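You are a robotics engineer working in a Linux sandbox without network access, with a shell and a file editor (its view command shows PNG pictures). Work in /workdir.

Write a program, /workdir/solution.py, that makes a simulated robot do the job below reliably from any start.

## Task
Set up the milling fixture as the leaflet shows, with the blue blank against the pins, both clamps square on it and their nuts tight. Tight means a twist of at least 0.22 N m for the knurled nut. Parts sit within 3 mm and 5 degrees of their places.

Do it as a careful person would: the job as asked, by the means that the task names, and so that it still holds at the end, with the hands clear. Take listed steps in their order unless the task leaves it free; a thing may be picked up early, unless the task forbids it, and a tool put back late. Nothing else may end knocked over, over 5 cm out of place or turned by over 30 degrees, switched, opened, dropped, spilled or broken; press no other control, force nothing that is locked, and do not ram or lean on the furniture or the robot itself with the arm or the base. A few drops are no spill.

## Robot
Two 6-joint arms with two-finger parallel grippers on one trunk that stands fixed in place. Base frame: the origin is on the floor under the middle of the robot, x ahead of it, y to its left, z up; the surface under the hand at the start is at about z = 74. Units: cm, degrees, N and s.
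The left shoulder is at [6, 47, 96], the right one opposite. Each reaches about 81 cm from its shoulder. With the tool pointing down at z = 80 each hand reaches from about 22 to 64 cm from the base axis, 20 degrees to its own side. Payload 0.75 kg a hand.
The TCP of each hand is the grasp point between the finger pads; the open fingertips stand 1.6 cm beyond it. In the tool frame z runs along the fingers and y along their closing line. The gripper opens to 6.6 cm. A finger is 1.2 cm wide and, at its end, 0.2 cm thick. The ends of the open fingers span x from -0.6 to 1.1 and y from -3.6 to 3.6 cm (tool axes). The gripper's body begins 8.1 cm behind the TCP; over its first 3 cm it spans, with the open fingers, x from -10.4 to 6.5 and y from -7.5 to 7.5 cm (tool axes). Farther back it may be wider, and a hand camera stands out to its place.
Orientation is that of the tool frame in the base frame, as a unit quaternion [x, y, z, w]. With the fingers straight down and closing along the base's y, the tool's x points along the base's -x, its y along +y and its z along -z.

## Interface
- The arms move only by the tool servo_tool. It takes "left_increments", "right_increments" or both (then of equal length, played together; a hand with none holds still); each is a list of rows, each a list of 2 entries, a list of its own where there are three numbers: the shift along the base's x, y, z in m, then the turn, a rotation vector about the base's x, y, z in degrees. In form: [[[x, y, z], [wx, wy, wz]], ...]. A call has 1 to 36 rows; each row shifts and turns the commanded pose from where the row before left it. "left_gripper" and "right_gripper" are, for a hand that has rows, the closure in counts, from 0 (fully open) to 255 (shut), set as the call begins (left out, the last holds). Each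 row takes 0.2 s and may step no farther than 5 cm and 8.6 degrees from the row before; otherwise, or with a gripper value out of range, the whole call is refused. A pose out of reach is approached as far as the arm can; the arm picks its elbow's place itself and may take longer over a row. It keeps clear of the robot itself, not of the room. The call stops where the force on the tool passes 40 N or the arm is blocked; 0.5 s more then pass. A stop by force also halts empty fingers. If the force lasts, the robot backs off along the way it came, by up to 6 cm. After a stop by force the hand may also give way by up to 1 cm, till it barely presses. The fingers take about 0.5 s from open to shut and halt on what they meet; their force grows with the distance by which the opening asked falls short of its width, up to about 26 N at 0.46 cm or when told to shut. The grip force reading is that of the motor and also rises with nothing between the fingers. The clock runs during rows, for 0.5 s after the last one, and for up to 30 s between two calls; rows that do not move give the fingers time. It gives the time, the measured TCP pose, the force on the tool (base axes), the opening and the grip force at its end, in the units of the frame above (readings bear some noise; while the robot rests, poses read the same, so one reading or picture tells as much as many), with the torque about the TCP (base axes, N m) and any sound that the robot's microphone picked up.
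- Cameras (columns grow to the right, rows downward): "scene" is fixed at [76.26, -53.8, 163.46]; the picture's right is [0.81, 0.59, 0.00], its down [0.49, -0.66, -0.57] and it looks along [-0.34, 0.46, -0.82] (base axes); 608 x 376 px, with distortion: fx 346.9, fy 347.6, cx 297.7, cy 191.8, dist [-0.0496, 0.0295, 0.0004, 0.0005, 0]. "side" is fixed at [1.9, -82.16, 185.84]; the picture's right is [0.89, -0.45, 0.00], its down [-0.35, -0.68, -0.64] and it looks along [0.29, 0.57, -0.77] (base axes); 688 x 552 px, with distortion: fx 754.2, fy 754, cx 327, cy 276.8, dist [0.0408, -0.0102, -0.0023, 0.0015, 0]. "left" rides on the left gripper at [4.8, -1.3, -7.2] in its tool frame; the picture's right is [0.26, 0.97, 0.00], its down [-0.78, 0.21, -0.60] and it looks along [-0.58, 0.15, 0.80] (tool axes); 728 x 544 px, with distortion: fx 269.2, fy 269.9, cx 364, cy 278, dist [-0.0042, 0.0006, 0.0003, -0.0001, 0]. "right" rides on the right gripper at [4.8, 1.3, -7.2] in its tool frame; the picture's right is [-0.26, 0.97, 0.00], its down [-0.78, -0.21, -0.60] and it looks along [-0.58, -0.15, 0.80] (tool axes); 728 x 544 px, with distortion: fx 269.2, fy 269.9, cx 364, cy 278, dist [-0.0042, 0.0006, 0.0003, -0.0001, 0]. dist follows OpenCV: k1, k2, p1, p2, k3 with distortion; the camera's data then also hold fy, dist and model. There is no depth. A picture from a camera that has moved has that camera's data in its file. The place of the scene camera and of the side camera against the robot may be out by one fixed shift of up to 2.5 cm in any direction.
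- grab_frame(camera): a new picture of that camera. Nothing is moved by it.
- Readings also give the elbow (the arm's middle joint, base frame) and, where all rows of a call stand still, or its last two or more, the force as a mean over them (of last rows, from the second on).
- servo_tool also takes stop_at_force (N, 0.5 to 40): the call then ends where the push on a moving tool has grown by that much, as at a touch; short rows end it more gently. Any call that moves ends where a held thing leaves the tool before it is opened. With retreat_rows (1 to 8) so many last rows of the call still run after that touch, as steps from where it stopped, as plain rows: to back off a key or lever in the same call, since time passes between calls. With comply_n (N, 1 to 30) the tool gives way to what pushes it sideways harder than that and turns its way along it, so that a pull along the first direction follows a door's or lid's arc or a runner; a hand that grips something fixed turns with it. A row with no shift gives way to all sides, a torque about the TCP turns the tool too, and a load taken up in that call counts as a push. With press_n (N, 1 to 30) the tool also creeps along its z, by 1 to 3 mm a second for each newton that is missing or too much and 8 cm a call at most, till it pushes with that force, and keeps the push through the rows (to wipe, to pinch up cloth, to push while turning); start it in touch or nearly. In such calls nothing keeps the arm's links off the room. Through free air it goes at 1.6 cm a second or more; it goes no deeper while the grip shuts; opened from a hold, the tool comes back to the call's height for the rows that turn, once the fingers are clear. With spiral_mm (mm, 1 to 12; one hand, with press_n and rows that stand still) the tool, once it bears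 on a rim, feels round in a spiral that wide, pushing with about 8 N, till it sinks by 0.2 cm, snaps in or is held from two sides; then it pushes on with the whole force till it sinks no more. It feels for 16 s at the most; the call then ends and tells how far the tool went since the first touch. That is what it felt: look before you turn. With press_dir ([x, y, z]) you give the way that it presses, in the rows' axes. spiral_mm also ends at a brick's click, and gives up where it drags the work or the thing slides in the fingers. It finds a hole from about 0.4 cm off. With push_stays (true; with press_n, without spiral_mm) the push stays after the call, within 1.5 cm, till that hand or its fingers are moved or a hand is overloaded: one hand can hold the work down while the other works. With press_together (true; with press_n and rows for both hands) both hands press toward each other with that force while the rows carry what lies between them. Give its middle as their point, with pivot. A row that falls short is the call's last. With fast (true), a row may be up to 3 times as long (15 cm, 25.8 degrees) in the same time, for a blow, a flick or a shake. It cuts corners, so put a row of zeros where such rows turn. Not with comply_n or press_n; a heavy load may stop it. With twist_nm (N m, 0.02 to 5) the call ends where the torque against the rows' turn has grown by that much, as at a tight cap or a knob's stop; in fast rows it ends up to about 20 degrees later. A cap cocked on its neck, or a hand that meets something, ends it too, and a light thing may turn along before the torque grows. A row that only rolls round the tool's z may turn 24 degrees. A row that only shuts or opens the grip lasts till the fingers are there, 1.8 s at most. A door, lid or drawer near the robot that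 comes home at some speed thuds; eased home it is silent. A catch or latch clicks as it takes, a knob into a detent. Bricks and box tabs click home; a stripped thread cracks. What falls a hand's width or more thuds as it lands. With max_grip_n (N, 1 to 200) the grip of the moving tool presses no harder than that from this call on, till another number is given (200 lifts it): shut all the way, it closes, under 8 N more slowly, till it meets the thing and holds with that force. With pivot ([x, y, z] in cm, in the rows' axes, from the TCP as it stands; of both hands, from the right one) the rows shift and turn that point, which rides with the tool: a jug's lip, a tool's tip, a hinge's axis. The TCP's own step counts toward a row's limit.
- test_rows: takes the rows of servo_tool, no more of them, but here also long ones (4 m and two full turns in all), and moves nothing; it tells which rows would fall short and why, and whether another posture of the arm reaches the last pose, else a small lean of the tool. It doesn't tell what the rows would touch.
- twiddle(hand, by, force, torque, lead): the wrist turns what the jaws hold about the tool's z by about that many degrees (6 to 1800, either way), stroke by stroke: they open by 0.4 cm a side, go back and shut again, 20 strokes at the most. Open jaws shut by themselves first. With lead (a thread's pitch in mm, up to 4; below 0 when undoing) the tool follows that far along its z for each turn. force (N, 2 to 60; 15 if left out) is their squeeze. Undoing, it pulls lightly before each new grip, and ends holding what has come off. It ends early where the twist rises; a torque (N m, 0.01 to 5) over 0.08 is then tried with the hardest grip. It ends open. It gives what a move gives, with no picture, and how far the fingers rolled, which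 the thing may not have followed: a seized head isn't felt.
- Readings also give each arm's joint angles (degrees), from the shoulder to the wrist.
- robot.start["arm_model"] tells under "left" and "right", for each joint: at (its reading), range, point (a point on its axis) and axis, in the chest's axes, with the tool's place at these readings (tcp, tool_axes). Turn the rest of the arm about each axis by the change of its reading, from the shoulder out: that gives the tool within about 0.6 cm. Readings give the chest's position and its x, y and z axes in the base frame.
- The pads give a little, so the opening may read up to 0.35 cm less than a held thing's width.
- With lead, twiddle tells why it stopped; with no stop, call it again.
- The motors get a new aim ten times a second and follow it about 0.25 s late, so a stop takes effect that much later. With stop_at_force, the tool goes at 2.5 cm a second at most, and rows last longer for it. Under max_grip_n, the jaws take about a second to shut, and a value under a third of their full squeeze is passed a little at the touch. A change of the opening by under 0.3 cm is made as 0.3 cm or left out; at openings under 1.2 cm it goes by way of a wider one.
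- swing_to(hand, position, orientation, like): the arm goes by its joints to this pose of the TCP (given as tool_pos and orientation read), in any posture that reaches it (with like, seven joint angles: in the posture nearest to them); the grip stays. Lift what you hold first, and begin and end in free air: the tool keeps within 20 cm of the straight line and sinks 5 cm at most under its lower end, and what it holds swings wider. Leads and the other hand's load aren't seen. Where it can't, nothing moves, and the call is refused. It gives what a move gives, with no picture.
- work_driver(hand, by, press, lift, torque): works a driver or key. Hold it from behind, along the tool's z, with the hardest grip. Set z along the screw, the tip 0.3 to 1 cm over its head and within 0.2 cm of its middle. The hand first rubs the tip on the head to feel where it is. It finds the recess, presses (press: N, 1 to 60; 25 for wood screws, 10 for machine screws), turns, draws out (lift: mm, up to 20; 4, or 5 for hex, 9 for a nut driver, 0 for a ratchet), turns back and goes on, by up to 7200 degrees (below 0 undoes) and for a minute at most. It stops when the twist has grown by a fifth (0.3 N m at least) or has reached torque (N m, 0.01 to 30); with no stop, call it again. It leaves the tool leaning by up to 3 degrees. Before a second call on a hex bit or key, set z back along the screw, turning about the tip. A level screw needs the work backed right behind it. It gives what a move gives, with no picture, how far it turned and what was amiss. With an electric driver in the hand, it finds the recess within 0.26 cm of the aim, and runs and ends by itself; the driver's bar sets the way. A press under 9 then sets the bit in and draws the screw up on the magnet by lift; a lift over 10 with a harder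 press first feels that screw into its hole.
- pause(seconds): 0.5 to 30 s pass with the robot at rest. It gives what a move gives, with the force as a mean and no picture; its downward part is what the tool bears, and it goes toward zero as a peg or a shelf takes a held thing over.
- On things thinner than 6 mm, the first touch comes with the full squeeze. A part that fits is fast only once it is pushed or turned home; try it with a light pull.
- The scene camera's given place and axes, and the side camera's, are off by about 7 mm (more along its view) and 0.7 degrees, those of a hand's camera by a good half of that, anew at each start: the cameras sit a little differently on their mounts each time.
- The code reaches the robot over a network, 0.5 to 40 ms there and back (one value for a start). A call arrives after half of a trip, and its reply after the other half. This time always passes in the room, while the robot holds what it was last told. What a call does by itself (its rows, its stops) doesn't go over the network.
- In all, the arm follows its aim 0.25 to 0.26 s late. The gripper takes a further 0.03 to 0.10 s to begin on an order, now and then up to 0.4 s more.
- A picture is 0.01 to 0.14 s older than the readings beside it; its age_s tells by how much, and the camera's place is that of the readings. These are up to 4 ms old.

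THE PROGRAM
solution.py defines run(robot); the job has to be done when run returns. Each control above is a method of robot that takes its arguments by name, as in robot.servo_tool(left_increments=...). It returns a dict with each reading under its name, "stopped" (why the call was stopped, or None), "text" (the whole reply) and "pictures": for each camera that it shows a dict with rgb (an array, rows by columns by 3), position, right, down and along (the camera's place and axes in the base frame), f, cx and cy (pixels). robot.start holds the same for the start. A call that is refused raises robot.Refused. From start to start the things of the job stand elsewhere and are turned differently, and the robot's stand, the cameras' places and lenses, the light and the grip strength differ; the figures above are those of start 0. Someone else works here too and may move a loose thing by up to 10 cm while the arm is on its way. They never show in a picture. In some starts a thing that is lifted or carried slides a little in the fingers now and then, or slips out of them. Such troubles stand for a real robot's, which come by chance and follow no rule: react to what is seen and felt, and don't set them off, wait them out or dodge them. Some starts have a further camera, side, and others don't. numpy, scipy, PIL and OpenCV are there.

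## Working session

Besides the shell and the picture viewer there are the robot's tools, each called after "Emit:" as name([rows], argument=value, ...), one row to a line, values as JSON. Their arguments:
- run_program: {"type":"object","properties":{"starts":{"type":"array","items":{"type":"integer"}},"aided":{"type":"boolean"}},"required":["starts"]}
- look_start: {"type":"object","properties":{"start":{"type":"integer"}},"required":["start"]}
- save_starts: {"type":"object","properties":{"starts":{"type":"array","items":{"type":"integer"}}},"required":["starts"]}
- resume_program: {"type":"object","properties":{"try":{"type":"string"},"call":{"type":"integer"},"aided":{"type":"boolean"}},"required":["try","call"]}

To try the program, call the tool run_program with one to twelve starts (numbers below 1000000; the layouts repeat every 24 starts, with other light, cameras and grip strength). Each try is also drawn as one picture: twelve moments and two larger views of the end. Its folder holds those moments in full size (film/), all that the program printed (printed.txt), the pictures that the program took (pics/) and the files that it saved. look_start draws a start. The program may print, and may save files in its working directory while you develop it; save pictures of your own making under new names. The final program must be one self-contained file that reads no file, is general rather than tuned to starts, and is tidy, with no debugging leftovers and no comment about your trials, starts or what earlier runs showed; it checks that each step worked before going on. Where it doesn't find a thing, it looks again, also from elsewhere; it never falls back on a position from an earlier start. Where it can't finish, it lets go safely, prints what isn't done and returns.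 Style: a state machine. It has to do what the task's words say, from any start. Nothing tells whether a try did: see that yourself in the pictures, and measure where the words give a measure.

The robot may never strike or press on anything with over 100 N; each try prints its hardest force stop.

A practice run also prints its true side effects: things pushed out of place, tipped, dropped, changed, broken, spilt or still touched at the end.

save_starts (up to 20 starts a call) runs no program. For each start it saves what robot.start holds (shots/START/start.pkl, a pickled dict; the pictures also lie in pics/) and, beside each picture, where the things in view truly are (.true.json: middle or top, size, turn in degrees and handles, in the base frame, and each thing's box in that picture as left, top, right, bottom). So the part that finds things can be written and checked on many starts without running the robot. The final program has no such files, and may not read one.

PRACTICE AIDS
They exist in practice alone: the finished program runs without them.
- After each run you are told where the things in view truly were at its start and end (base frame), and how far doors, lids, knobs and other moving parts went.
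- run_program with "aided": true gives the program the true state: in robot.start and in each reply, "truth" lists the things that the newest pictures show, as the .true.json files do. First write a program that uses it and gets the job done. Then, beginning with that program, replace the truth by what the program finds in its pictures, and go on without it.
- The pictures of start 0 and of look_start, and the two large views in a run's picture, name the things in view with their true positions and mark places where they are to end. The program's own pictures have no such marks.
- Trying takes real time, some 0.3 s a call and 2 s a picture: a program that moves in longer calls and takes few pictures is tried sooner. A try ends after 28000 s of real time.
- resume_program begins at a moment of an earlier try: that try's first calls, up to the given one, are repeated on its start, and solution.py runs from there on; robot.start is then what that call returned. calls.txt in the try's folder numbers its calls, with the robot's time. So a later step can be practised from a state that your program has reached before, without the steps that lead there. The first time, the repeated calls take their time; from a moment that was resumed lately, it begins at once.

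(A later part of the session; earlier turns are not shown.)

Emit:
run_program(starts=[193,197,204,205,206,207,208,209,210,211,212,213])

```text
start 193: the program ran to its end; ended at 1153 s after 755 calls; force stops 0; side effects: none; picture: runs/070_start193/film.png
truly, at the start (base frame, cm): rest button middle [47.6, 15.6, 75.3], turned -57.0 degrees; rest button middle [43.9, 4.2, 75.3], turned -64.0 degrees; rest button middle [43.9, -3.4, 75.3], turned 7.0 degrees; locating pin middle [43.9, 35.9, 75.8], turned 137.0 degrees; locating pin middle [40.6, 17.8, 75.8], turned 178.0 degrees; locating pin middle [52.4, 16.6, 75.8], turned 46.0 degrees; heel post middle [65.0, 26.0, 75.9], turned -45.0 degrees; heel post middle [68.1, 13.8, 75.9], turned 102.0 degrees; blued blank middle [70.3, -40.3, 74.6], turned 76.0 degrees; strap clamp middle [54.8, -16.2, 74.6], turned 75.0 degrees; thick washer middle [44.9, -24.1, 75.9], turned -86.0 degrees; strap clamp middle [59.1, -30.9, 74.6], turned -13.0 degrees; thick washer middle [45.3, -30.1, 75.9], turned -86.0 degrees; knurled nut middle [45.2, -42.2, 74.8], turned 112.0 degrees; knurled nut middle [51.7, -33.0, 74.8], turned -16.0 degrees; washer board middle [45.1, -27.1, 75.0], turned -86.0 degrees
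truly, at the end (base frame, cm): rest button middle [54.0, -4.0, 76.3], turned -84.0 degrees; rest button middle [54.0, 4.0, 76.3], turned -37.0 degrees; locating pin middle [50.0, -6.0, 76.8], turned 45.0 degrees; locating pin middle [50.0, 6.0, 76.8], turned -165.0 degrees; locating pin middle [52.0, 8.0, 76.8], turned 45.0 degrees; heel post middle [60.0, -4.0, 76.9], turned -16.0 degrees; heel post middle [60.0, 4.0, 76.9], turned 45.0 degrees; blued blank middle [52.5, -0.2, 78.2], turned 90.0 degrees; strap clamp middle [57.1, 3.9, 79.4], turned -90.0 degrees; thick washer middle [56.0, 3.9, 80.2], turned 168.0 degrees; strap clamp middle [57.1, -4.0, 79.4], turned -89.0 degrees; thick washer middle [56.0, -4.1, 80.2], turned -132.0 degrees; knurled nut middle [56.0, -4.0, 81.2], turned 37.0 degrees; knurled nut middle [56.0, 4.0, 81.2], turned -102.0 degrees; washer board middle [45.1, -27.1, 75.0], turned -86.0 degrees; pin stand middle [54.0, 27.0, 75.1], turned -90.0 degrees
place: the pin is not seen between the fingers
place: stopped in row 5 (right hand): the held thing left the tool; the commanded pose is now the measured one

start 197: the program ran to its end; ended at 1009 s after 611 calls; force stops 0; side effects: none; picture: runs/070_start197/film.png
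truly, at the start (base frame, cm): rest button middle [63.5, 18.3, 75.3], turned -66.0 degrees; rest button middle [59.9, 18.8, 75.3], turned 62.0 degrees; rest button middle [55.3, 33.1, 75.3], turned -153.0 degrees; locating pin middle [56.0, 29.3, 75.8], turned -157.0 degrees; locating pin middle [44.0, 37.0, 76.6], turned -90.0 degrees; locating pin middle [30.1, 23.0, 75.8], turned -179.0 degrees; heel post middle [54.2, 23.1, 75.9], turned 124.0 degrees; heel post middle [32.6, 36.5, 75.9], turned -76.0 degrees; blued blank middle [61.1, -14.7, 74.6], turned 119.0 degrees; strap clamp middle [44.7, -7.5, 74.6], turned 79.0 degrees; thick washer middle [34.7, -15.5, 75.9], turned -104.0 degrees; strap clamp middle [44.1, -16.8, 74.6], turned -109.0 degrees; thick washer middle [33.2, -21.4, 75.9], turned -104.0 degrees; knurled nut middle [47.7, -31.8, 74.8], turned -80.0 degrees; knurled nut middle [45.5, -23.2, 74.8], turned -119.0 degrees; washer board middle [33.9, -18.4, 75.0], turned -104.0 degrees
truly, at the end (base frame, cm): rest button middle [42.0, 10.0, 76.3], turned -37.0 degrees; rest button middle [44.0, 14.0, 76.3], turned 77.0 degrees; rest button middle [44.0, 6.0, 76.3], turned -135.0 degrees; locating pin middle [40.0, 16.0, 76.8], turned -135.0 degrees; locating pin middle [40.0, 4.0, 76.8], turned -167.0 degrees; locating pin middle [42.0, 18.1, 76.8], turned -135.0 degrees; heel post middle [50.0, 14.0, 76.9], turned 93.0 degrees; heel post middle [50.0, 6.0, 76.9], turned -135.0 degrees; blued blank middle [42.6, 9.9, 78.2], turned 90.0 degrees; strap clamp middle [47.1, 13.9, 79.4], turned -90.0 degrees; thick washer middle [46.0, 14.0, 80.2], turned -29.0 degrees; strap clamp middle [47.3, 5.9, 79.4], turned -90.0 degrees; thick washer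 middle [46.0, 6.0, 80.2], turned -179.0 degrees; knurled nut middle [46.0, 6.0, 81.2], turned -137.0 degrees; knurled nut middle [46.0, 14.0, 81.2], turned -44.0 degrees; pin stand middle [44.0, 37.0, 75.1], turned -90.0 degrees

start 204: the program ran to its end; ended at 1050 s after 629 calls; force stops 0; side effects: none; picture: runs/070_start204/film.png
truly, at the start (base frame, cm): rest button middle [65.2, 24.7, 75.3], turned 128.0 degrees; rest button middle [64.7, 28.6, 75.3], turned -72.0 degrees; rest button middle [33.1, 49.6, 75.3], turned 116.0 degrees; locating pin middle [45.0, 46.1, 75.8], turned 52.0 degrees; locating pin middle [57.1, 39.2, 75.8], turned 141.0 degrees; locating pin middle [43.9, 31.2, 76.6], turned -92.0 degrees; heel post middle [62.4, 5.4, 75.9], turned 120.0 degrees; heel post middle [30.4, 23.7, 75.9], turned -152.0 degrees; blued blank middle [62.3, -18.5, 74.6], turned -71.0 degrees; strap clamp middle [43.6, -6.5, 74.6], turned 75.0 degrees; thick washer middle [35.7, -16.5, 75.9], turned -92.0 degrees; strap clamp middle [50.4, -18.4, 74.6], turned -117.0 degrees; thick washer middle [35.5, -22.5, 75.9], turned -92.0 degrees; knurled nut middle [34.7, -29.5, 74.8], turned 158.0 degrees; knurled nut middle [41.2, -29.7, 74.8], turned -139.0 degrees; washer board middle [35.6, -19.5, 75.0], turned -92.0 degrees
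truly, at the end (base frame, cm): rest button middle [44.0, 14.0, 76.3], turned 132.0 degrees; rest button middle [42.0, 10.0, 76.3], turned -93.0 degrees; rest button middle [44.0, 6.0, 76.3], turned 15.0 degrees; locating pin middle [40.0, 4.0, 76.8], turned -45.0 degrees; locating pin middle [40.0, 16.0, 76.8], turned 178.0 degrees; locating pin middle [42.0, 18.0, 76.8], turned -135.0 degrees; heel post middle [50.0, 14.0, 76.9], turned 61.0 degrees; heel post middle [50.0, 6.0, 76.9], turned -167.0 degrees; blued blank middle [42.6, 9.9, 78.2], turned -90.0 degrees; strap clamp middle [47.0, 13.9, 79.4], turned -90.0 degrees; thick washer middle [46.0, 14.0, 80.2], turned -33.0 degrees; strap clamp middle [47.2, 5.9, 79.4], turned -89.0 degrees; thick washer middle [46.0, 6.0, 80.2], turned -119.0 degrees; knurled nut middle [46.0, 6.0, 81.2], turned -146.0 degrees; knurled nut middle [46.0, 14.0, 81.2], turned 141.0 degrees; pin stand middle [44.1, 35.7, 75.1], turned -92.0 degrees
pick: stopped in row 4 (left hand): the held thing left the tool; the commanded pose is now the measured one

start 205: the program ran to its end; ended at 985 s after 577 calls; force stops 0; side effects: none; picture: runs/070_start205/film.png
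truly, at the start (base frame, cm): rest button middle [53.7, 24.4, 75.3], turned 143.0 degrees; rest button middle [54.4, 43.0, 75.3], turned 53.0 degrees; rest button middle [59.8, 36.4, 75.3], turned 162.0 degrees; locating pin middle [28.9, 43.0, 75.8], turned 142.0 degrees; locating pin middle [44.7, 27.5, 75.8], turned -120.0 degrees; locating pin middle [33.9, 24.3, 75.8], turned -54.0 degrees; heel post middle [30.7, 31.3, 75.9], turned 81.0 degrees; heel post middle [29.4, 20.9, 75.9], turned 118.0 degrees; blued blank middle [55.1, -22.0, 74.6], turned 168.0 degrees; strap clamp middle [42.8, -5.3, 74.6], turned -66.0 degrees; thick washer middle [31.4, -16.6, 75.9], turned -78.0 degrees; strap clamp middle [52.5, -14.4, 74.6], turned -112.0 degrees; thick washer middle [32.6, -22.5, 75.9], turned -78.0 degrees; knurled nut middle [48.1, -34.9, 74.8], turned 51.0 degrees; knurled nut middle [54.4, -33.1, 74.8], turned -51.0 degrees; pin stand middle [44.0, 37.0, 75.1], turned -90.0 degrees
truly, at the end (base frame, cm): rest button middle [44.0, 14.0, 76.3], turned -168.0 degrees; rest button middle [44.0, 6.0, 76.3], turned -8.0 degrees; rest button middle [42.0, 10.0, 76.3], turned 132.0 degrees; locating pin middle [40.0, 4.0, 76.8], turned -165.0 degrees; locating pin middle [42.0, 18.0, 76.8], turned -118.0 degrees; locating pin middle [40.0, 16.0, 76.8], turned 75.0 degrees; heel post middle [50.0, 6.0, 76.9], turned -171.0 degrees; heel post middle [50.0, 14.0, 76.9], turned 104.0 degrees; blued blank middle [42.6, 9.8, 78.2], turned -90.0 degrees; strap clamp middle [47.1, 13.9, 79.4], turned -90.0 degrees; thick washer middle [46.0, 14.0, 80.2], turned -18.0 degrees; strap clamp middle [47.1, 6.0, 79.4], turned -89.0 degrees; thick washer middle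 [46.0, 5.9, 80.2], turned -3.0 degrees; knurled nut middle [46.0, 6.0, 81.2], turned -3.0 degrees; knurled nut middle [46.0, 14.0, 81.2], turned -105.0 degrees; pin stand middle [44.0, 37.0, 75.1], turned -90.0 degrees

start 206: the program ran to its end; ended at 1094 s after 698 calls; force stops 0; side effects: none; picture: runs/070_start206/film.png
truly, at the start (base frame, cm): rest button middle [30.1, -6.4, 75.3], turned 98.0 degrees; rest button middle [35.1, 16.7, 75.3], turned -174.0 degrees; rest button middle [69.0, 26.3, 75.3], turned 180.0 degrees; locating pin middle [67.1, 12.4, 75.8], turned 57.0 degrees; locating pin middle [58.1, 10.2, 75.8], turned 37.0 degrees; locating pin middle [36.6, 8.3, 75.8], turned -13.0 degrees; heel post middle [47.5, 32.2, 75.9], turned -3.0 degrees; heel post middle [49.0, 10.2, 75.9], turned 7.0 degrees; blued blank middle [62.9, -28.8, 74.6], turned -48.0 degrees; strap clamp middle [35.7, -18.4, 74.6], turned 33.0 degrees; thick washer middle [47.8, -26.1, 75.9], turned -93.0 degrees; strap clamp middle [62.0, -15.6, 74.6], turned -6.0 degrees; thick washer middle [47.5, -32.1, 75.9], turned -93.0 degrees; knurled nut middle [47.7, -44.6, 74.8], turned -117.0 degrees; knurled nut middle [60.5, -44.5, 74.8], turned -174.0 degrees; pin stand middle [49.0, 22.0, 75.1], turned -90.0 degrees
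truly, at the end (base frame, cm): rest button middle [49.0, -1.0, 76.3], turned 110.0 degrees; rest button middle [47.0, -5.0, 76.3], turned -114.0 degrees; rest button middle [49.0, -9.0, 76.3], turned -165.0 degrees; locating pin middle [45.0, -11.0, 76.8], turned 23.0 degrees; locating pin middle [45.0, 1.0, 76.8], turned 75.0 degrees; locating pin middle [47.0, 3.0, 76.8], turned 15.0 degrees; heel post middle [55.0, -9.0, 76.9], turned -94.0 degrees; heel post middle [55.0, -1.0, 76.9], turned 15.0 degrees; blued blank middle [47.6, -5.2, 78.2], turned 90.0 degrees; strap clamp middle [52.1, -0.9, 79.4], turned -90.0 degrees; thick washer middle [51.0, -1.1, 80.2], turned 13.0 degrees; strap clamp middle [52.2, -9.0, 79.4], turned -89.0 degrees; thick washer middle [51.0, -9.1, 80.2], turned -137.0 degrees; knurled nut middle [51.0, -1.0, 81.2], turned -67.0 degrees; knurled nut middle [51.0, -9.0, 81.2], turned -177.0 degrees; washer board middle [47.5, -29.2, 75.0], turned -94.0 degrees

start 207: the program ran to its end; ended at 965 s after 609 calls; force stops 0; side effects: none; picture: runs/070_start207/film.png
truly, at the start (base frame, cm): rest button middle [31.7, 1.4, 75.3], turned -172.0 degrees; rest button middle [54.2, 2.8, 75.3], turned -40.0 degrees; rest button middle [44.1, 13.3, 75.3], turned 21.0 degrees; locating pin middle [55.2, 29.8, 75.8], turned -98.0 degrees; locating pin middle [55.4, 14.3, 75.8], turned 55.0 degrees; locating pin middle [34.9, 21.1, 76.6], turned -107.0 degrees; heel post middle [55.5, 9.9, 75.9], turned 33.0 degrees; heel post middle [38.1, 12.1, 75.9], turned -49.0 degrees; blued blank middle [68.8, -35.9, 74.6], turned 53.0 degrees; strap clamp middle [58.1, -12.0, 74.6], turned 0.0 degrees; thick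 washer middle [41.3, -22.0, 75.9], turned -93.0 degrees; strap clamp middle [53.6, -19.6, 74.6], turned -84.0 degrees; thick washer middle [41.0, -28.0, 75.9], turned -93.0 degrees; knurled nut middle [33.6, -32.3, 74.8], turned -118.0 degrees; knurled nut middle [53.9, -36.4, 74.8], turned -83.0 degrees; pin stand middle [36.3, 25.4, 75.1], turned -107.0 degrees
truly, at the end (base frame, cm): rest button middle [42.0, -5.0, 76.3], turned 172.0 degrees; rest button middle [44.0, -1.0, 76.3], turned -73.0 degrees; rest button middle [44.0, -9.0, 76.3], turned 75.0 degrees; locating pin middle [40.0, -11.0, 76.8], turned -105.0 degrees; locating pin middle [42.0, 3.0, 76.8], turned 45.0 degrees; locating pin middle [40.0, 1.0, 76.8], turned 117.0 degrees; heel post middle [50.0, -1.0, 76.9], turned 17.0 degrees; heel post middle [50.0, -9.0, 76.9], turned -18.0 degrees; blued blank middle [42.6, -5.2, 78.2], turned 90.0 degrees; strap clamp middle [47.1, -1.1, 79.4], turned -90.0 degrees; strap clamp middle [47.3, -9.0, 79.4], turned -89.0 degrees; knurled nut middle [46.0, -1.0, 81.2], turned 126.0 degrees; knurled nut middle [46.0, -9.0, 81.2], turned -105.0 degrees; pin stand middle [36.2, 25.5, 75.1], turned -108.0 degrees; washer board middle [41.1, -25.0, 75.0], turned -93.0 degrees

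start 208: the program ran to its end; ended at 1021 s after 610 calls; force stops 0; side effects: none; picture: runs/070_start208/film.png
truly, at the start (base frame, cm): rest button middle [62.8, 20.8, 75.3], turned -160.0 degrees; rest button middle [61.9, 8.2, 75.3], turned 47.0 degrees; rest button middle [33.3, 17.8, 75.3], turned -34.0 degrees; locating pin middle [37.9, 43.7, 76.6], turned -115.0 degrees; locating pin middle [26.7, 45.3, 74.7], turned -112.0 degrees; locating pin middle [38.3, 23.6, 75.8], turned 33.0 degrees; heel post middle [35.5, 27.3, 75.9], turned 41.0 degrees; heel post middle [28.3, 3.9, 75.9], turned 51.0 degrees; blued blank middle [60.0, -13.4, 74.6], turned 89.0 degrees; strap clamp middle [43.4, -9.0, 74.6], turned 66.0 degrees; thick washer middle [31.8, -9.8, 75.9], turned -96.0 degrees; strap clamp middle [45.8, -19.8, 74.6], turned -100.0 degrees; thick washer middle [31.2, -15.8, 75.9], turned -96.0 degrees; knurled nut middle [42.7, -28.5, 74.8], turned -56.0 degrees; knurled nut middle [52.3, -28.2, 74.8], turned -40.0 degrees; pin stand middle [36.1, 39.6, 75.1], turned -115.0 degrees
truly, at the end (base frame, cm): rest button middle [44.0, 6.0, 76.3], turned -162.0 degrees; rest button middle [42.0, 10.0, 76.3], turned 91.0 degrees; rest button middle [44.0, 14.0, 76.3], turned -66.0 degrees; locating pin middle [40.0, 16.0, 76.8], turned -165.0 degrees; locating pin middle [40.0, 4.0, 76.8], turned 165.0 degrees; locating pin middle [42.0, 18.0, 76.8], turned 105.0 degrees; heel post middle [50.0, 14.0, 76.9], turned 133.0 degrees; heel post middle [50.0, 6.0, 76.9], turned 100.0 degrees; blued blank middle [42.5, 9.8, 78.2], turned 90.0 degrees; strap clamp middle [47.2, 13.9, 79.4], turned -89.0 degrees; thick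 washer middle [46.0, 14.0, 80.2], turned -50.0 degrees; strap clamp middle [47.2, 6.0, 79.4], turned -88.0 degrees; thick washer middle [46.0, 5.9, 80.2], turned -170.0 degrees; knurled nut middle [46.0, 14.0, 81.2], turned -154.0 degrees; knurled nut middle [46.0, 6.0, 81.2], turned -104.0 degrees; pin stand middle [36.0, 39.6, 75.1], turned -115.0 degrees

start 209: the program ran to its end; ended at 1071 s after 660 calls; force stops 0; side effects: none; picture: runs/070_start209/film.png
truly, at the start (base frame, cm): rest button middle [60.7, 11.8, 75.3], turned -177.0 degrees; rest button middle [60.5, 16.7, 75.3], turned -64.0 degrees; rest button middle [66.6, 18.3, 75.3], turned -3.0 degrees; locating pin middle [44.7, 44.4, 75.8], turned -172.0 degrees; locating pin middle [37.7, 35.9, 75.8], turned 124.0 degrees; locating pin middle [39.8, 21.9, 75.8], turned 63.0 degrees; heel post middle [32.7, 14.5, 75.9], turned -63.0 degrees; heel post middle [32.4, 11.0, 75.9], turned 126.0 degrees; blued blank middle [63.7, -22.8, 74.6], turned -103.0 degrees; strap clamp middle [61.7, -6.2, 74.6], turned 150.0 degrees; thick washer middle [36.3, -15.2, 75.9], turned -76.0 degrees; strap clamp middle [51.3, -18.0, 74.6], turned -92.0 degrees; thick washer middle [37.7, -21.0, 75.9], turned -76.0 degrees; knurled nut middle [38.5, -33.9, 74.8], turned 161.0 degrees; knurled nut middle [56.1, -38.4, 74.8], turned -8.0 degrees; washer board middle [37.0, -18.1, 75.0], turned -76.0 degrees
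truly, at the end (base frame, cm): rest button middle [49.0, 9.0, 76.3], turned -176.0 degrees; rest button middle [47.0, 5.0, 76.3], turned -96.0 degrees; rest button middle [49.0, 1.0, 76.3], turned 14.0 degrees; locating pin middle [45.0, -1.0, 76.8], turned 105.0 degrees; locating pin middle [45.0, 11.0, 76.8], turned 105.0 degrees; locating pin middle [47.0, 13.0, 76.8], turned 100.0 degrees; heel post middle [55.0, 1.0, 76.9], turned -79.0 degrees; heel post middle [55.0, 9.0, 76.9], turned -151.0 degrees; blued blank middle [47.5, 4.8, 78.2], turned -90.0 degrees; strap clamp middle [52.1, 8.9, 79.4], turned -90.0 degrees; thick washer middle [50.9, 9.0, 80.2], turned -18.0 degrees; strap clamp middle [52.1, 1.0, 79.4], turned -89.0 degrees; thick washer middle [51.0, 0.9, 80.2], turned -166.0 degrees; knurled nut middle [51.0, 9.0, 81.2], turned 52.0 degrees; knurled nut middle [51.0, 1.0, 81.2], turned -76.0 degrees; pin stand middle [49.0, 32.0, 75.1], turned -90.0 degrees

start 210: the program ran to its end; ended at 1017 s after 617 calls; force stops 0; side effects: none; picture: runs/070_start210/film.png
truly, at the start (base frame, cm): rest button middle [33.0, 8.4, 75.3], turned -64.0 degrees; rest button middle [60.2, 23.1, 75.3], turned -134.0 degrees; rest button middle [28.0, -9.4, 75.3], turned -84.0 degrees; locating pin middle [33.9, 32.1, 75.8], turned -160.0 degrees; locating pin middle [46.6, 15.6, 76.6], turned -92.0 degrees; locating pin middle [46.4, 11.1, 76.6], turned -92.0 degrees; heel post middle [59.1, 13.2, 75.9], turned 78.0 degrees; heel post middle [59.0, -6.4, 75.9], turned 100.0 degrees; blued blank middle [62.5, -44.2, 74.6], turned 158.0 degrees; strap clamp middle [41.3, -27.7, 74.6], turned 173.0 degrees; thick washer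 middle [32.2, -26.8, 75.9], turned -92.0 degrees; strap clamp middle [50.6, -32.3, 74.6], turned -59.0 degrees; thick washer middle [32.0, -32.8, 75.9], turned -92.0 degrees; knurled nut middle [31.0, -46.7, 74.8], turned -66.0 degrees; knurled nut middle [47.3, -53.0, 74.8], turned 135.0 degrees; pin stand middle [46.6, 15.6, 75.1], turned -92.0 degrees
truly, at the end (base frame, cm): rest button middle [42.0, -10.0, 76.3], turned -78.0 degrees; rest button middle [44.0, -14.0, 76.3], turned -121.0 degrees; rest button middle [44.0, -6.0, 76.3], turned -163.0 degrees; locating pin middle [40.0, -16.0, 76.8], turned 105.0 degrees; locating pin middle [40.0, -4.0, 76.8], turned -165.0 degrees; locating pin middle [42.0, -1.9, 76.8], turned -105.0 degrees; heel post middle [50.0, -14.0, 76.9], turned -44.0 degrees; heel post middle [50.0, -6.0, 76.9], turned 157.0 degrees; blued blank middle [42.7, -10.1, 78.2], turned -91.0 degrees; strap clamp middle [47.3, -5.9, 79.4], turned -91.0 degrees; thick washer middle [46.1, -6.0, 80.2], turned -92.0 degrees; strap clamp middle [47.2, -14.0, 79.4], turned -89.0 degrees; thick washer middle [46.0, -14.1, 80.2], turned -61.0 degrees; knurled nut middle [46.0, -6.0, 81.2], turned -172.0 degrees; knurled nut middle [46.0, -14.0, 81.2], turned 126.0 degrees; washer board middle [32.1, -29.8, 75.0], turned -92.0 degrees

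start 211: the program ran to its end; ended at 1114 s after 702 calls; force stops 0; side effects: none; picture: runs/070_start211/film.png
truly, at the start (base frame, cm): rest button middle [37.8, 5.8, 75.3], turned -32.0 degrees; rest button middle [31.7, -2.6, 75.3], turned -89.0 degrees; rest button middle [42.0, 14.5, 75.3], turned 7.0 degrees; locating pin middle [65.2, 30.8, 75.8], turned 52.0 degrees; locating pin middle [52.9, 38.1, 75.8], turned -31.0 degrees; locating pin middle [49.0, 22.5, 76.6], turned -90.0 degrees; heel post middle [59.5, 21.2, 75.9], turned -156.0 degrees; heel post middle [40.8, 38.2, 75.9], turned 178.0 degrees; blued blank middle [70.1, -27.7, 74.6], turned -50.0 degrees; strap clamp middle [54.6, -19.0, 74.6], turned 84.0 degrees; thick washer middle [36.7, -23.6, 75.9], turned -59.0 degrees; strap clamp middle [54.4, -24.8, 74.6], turned -86.0 degrees; thick washer middle [39.8, -28.7, 75.9], turned -59.0 degrees; knurled nut middle [48.8, -33.1, 74.8], turned 23.0 degrees; knurled nut middle [60.0, -29.8, 74.8], turned 2.0 degrees; pin stand middle [49.0, 27.0, 75.1], turned -90.0 degrees
truly, at the end (base frame, cm): rest button middle [49.0, 4.0, 76.3], turned -3.0 degrees; rest button middle [49.0, -4.0, 76.3], turned -135.0 degrees; rest button middle [47.0, 0.0, 76.3], turned 35.0 degrees; locating pin middle [45.0, 6.0, 76.8], turned 75.0 degrees; locating pin middle [45.0, -6.0, 76.8], turned -111.0 degrees; locating pin middle [47.0, 8.0, 76.8], turned -92.0 degrees; heel post middle [55.0, 4.0, 76.9], turned -168.0 degrees; heel post middle [55.0, -4.0, 76.9], turned 91.0 degrees; blued blank middle [47.6, -0.2, 78.2], turned 90.0 degrees; strap clamp middle [52.0, 4.0, 79.4], turned -90.0 degrees; thick washer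 middle [50.9, 3.9, 80.2], turned 60.0 degrees; strap clamp middle [52.2, -4.0, 79.4], turned -89.0 degrees; thick washer middle [51.0, -4.1, 80.2], turned 1.0 degrees; knurled nut middle [51.0, -4.0, 81.2], turned 48.0 degrees; knurled nut middle [51.0, 4.0, 81.2], turned -63.0 degrees; washer board middle [38.3, -26.2, 75.0], turned -59.0 degrees

start 212: the program ran to its end; ended at 1073 s after 651 calls; force stops 0; side effects: none; picture: runs/070_start212/film.png
truly, at the start (base frame, cm): rest button middle [48.1, 11.2, 74.7], turned -75.0 degrees; rest button middle [32.0, 26.8, 75.3], turned -164.0 degrees; rest button middle [61.6, -17.3, 75.3], turned 88.0 degrees; locating pin middle [49.3, 27.3, 75.8], turned 9.0 degrees; locating pin middle [38.2, 11.5, 76.6], turned -75.0 degrees; locating pin middle [28.7, 4.5, 74.7], turned 106.0 degrees; heel post middle [53.4, -10.0, 75.9], turned 102.0 degrees; heel post middle [28.1, -14.8, 75.9], turned 119.0 degrees; blued blank middle [65.3, -41.8, 74.6], turned -123.0 degrees; strap clamp middle [59.2, -25.8, 74.6], turned 146.0 degrees; thick washer middle [28.3, -38.2, 75.9], turned -107.0 degrees; strap clamp middle [41.0, -37.3, 74.6], turned -71.0 degrees; thick washer middle [26.5, -43.9, 75.9], turned -107.0 degrees; knurled nut middle [50.3, -52.0, 74.8], turned -87.0 degrees; knurled nut middle [42.2, -43.9, 74.8], turned 9.0 degrees; pin stand middle [38.2, 11.5, 75.1], turned -75.0 degrees
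truly, at the end (base frame, cm): rest button middle [39.0, -19.0, 76.3], turned -45.0 degrees; rest button middle [37.0, -15.0, 76.3], turned 90.0 degrees; rest button middle [39.0, -11.0, 76.3], turned 75.0 degrees; locating pin middle [35.0, -9.0, 76.8], turned -45.0 degrees; locating pin middle [37.0, -7.0, 76.8], turned -61.0 degrees; locating pin middle [35.0, -21.0, 76.8], turned -15.0 degrees; heel post middle [45.0, -11.0, 76.9], turned 57.0 degrees; heel post middle [45.0, -19.0, 76.9], turned 117.0 degrees; blued blank middle [37.6, -15.2, 78.2], turned -90.0 degrees; strap clamp middle [42.3, -10.9, 79.4], turned -90.0 degrees; thick washer middle [41.0, -11.0, 80.2], turned -108.0 degrees; strap clamp middle [42.1, -19.1, 79.4], turned -90.0 degrees; thick washer middle [41.0, -19.0, 80.2], turned -18.0 degrees; knurled nut middle [41.0, -19.0, 81.2], turned -76.0 degrees; knurled nut middle [41.0, -11.0, 81.2], turned 15.0 degrees; washer board middle [27.3, -41.0, 75.0], turned -108.0 degrees
pick: stopped in row 4 (left hand): the held thing left the tool; the commanded pose is now the measured one
check: the clamp does not sit in its place

start 213: the program ran to its end; ended at 1001 s after 611 calls; force stops 0; side effects: none; picture: runs/070_start213/film.png
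truly, at the start (base frame, cm): rest button middle [30.5, 12.6, 75.3], turned 33.0 degrees; rest button middle [47.0, 48.5, 75.3], turned 118.0 degrees; rest button middle [58.9, 16.7, 75.3], turned -30.0 degrees; locating pin middle [34.3, 24.9, 75.8], turned -78.0 degrees; locating pin middle [28.5, 27.7, 75.8], turned -32.0 degrees; locating pin middle [53.9, 25.6, 75.8], turned 54.0 degrees; heel post middle [65.4, 25.3, 75.9], turned 43.0 degrees; heel post middle [61.0, 3.9, 75.9], turned 175.0 degrees; blued blank middle [67.1, -20.6, 74.6], turned 173.0 degrees; strap clamp middle [54.0, -9.7, 74.6], turned -19.0 degrees; thick washer middle [35.1, -15.8, 75.9], turned -115.0 degrees; strap clamp middle [45.6, -12.3, 74.6], turned 66.0 degrees; thick washer middle [32.5, -21.2, 75.9], turned -115.0 degrees; knurled nut middle [44.8, -22.7, 74.8], turned 82.0 degrees; knurled nut middle [38.0, -29.2, 74.8], turned 165.0 degrees; pin stand middle [44.0, 37.0, 75.1], turned -90.0 degrees
truly, at the end (base frame, cm): rest button middle [44.0, 14.0, 76.3], turned 124.0 degrees; rest button middle [44.0, 6.0, 76.3], turned 15.0 degrees; rest button middle [42.0, 10.0, 76.3], turned -28.0 degrees; locating pin middle [42.0, 18.0, 76.8], turned 173.0 degrees; locating pin middle [40.0, 16.0, 76.8], turned 105.0 degrees; locating pin middle [40.0, 4.0, 76.8], turned 41.0 degrees; heel post middle [50.0, 6.0, 76.9], turned 58.0 degrees; heel post middle [50.0, 14.0, 76.9], turned 131.0 degrees; blued blank middle [42.6, 9.9, 78.2], turned -90.0 degrees; strap clamp middle [47.1, 14.0, 79.4], turned -90.0 degrees; thick washer middle [45.9, 14.0, 80.2], turned -56.0 degrees; strap clamp middle [47.3, 5.9, 79.4], turned -90.0 degrees; thick washer middle [46.0,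 6.0, 80.2], turned 140.0 degrees; knurled nut middle [46.0, 14.0, 81.2], turned -4.0 degrees; knurled nut middle [46.0, 6.0, 81.2], turned 89.0 degrees; pin stand middle [44.0, 37.0, 75.1], turned -90.0 degrees
```

```bash
cd /workdir; cmp solution.py runs/070_start213/solution.py && echo same; cp solution.py /tmp/final_070.py; grep -n -i "open(\|pickle\|truth\|development\|debug" solution.py; grep -l "not done" runs/070_*/printed.txt; python3 - <<'E'
import glob,cv2,numpy as np
P=sorted(glob.glob('/workdir/runs/070_start207/pics/*.png'))[-4:]
end=cv2.imread(sorted(glob.glob('/workdir/runs/070_start207/film/*.png'))[-1])
ims=[cv2.resize(cv2.imread(p),(728,544)) for p in (P[0],P[1],P[3])]+[cv2.resize(end,(728,544))]
cv2.imwrite('/tmp/a.png',np.vstack([np.hstack(ims[:2]),np.hstack(ims[2:])]))
E
```

```text
same
```

View /tmp/a.png

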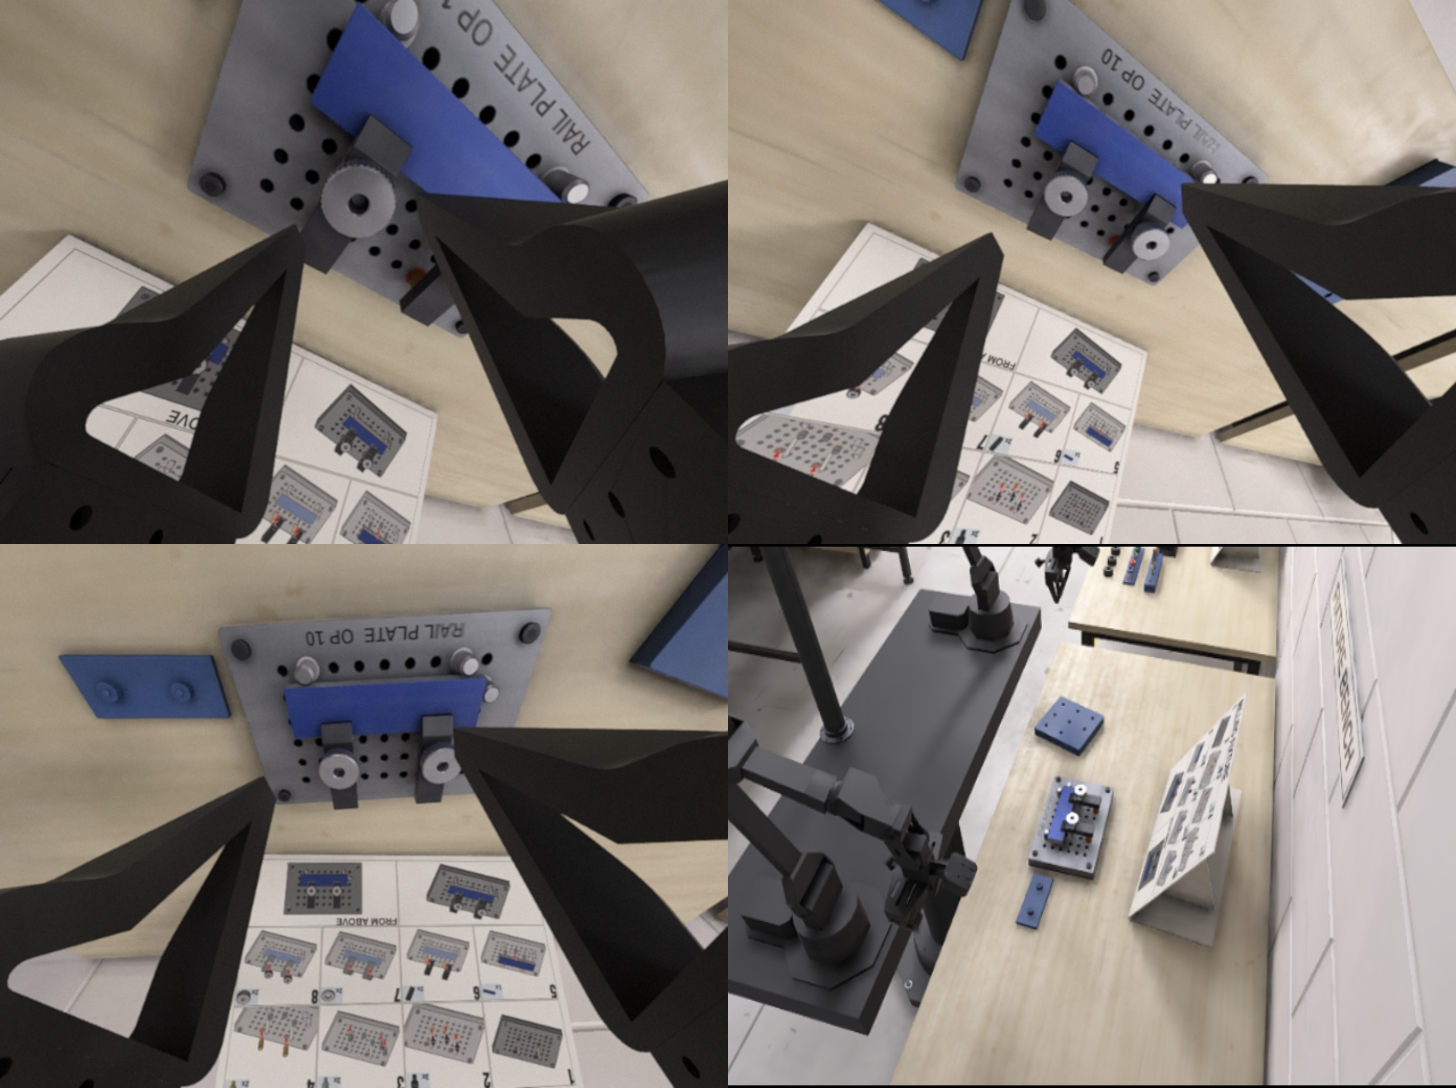

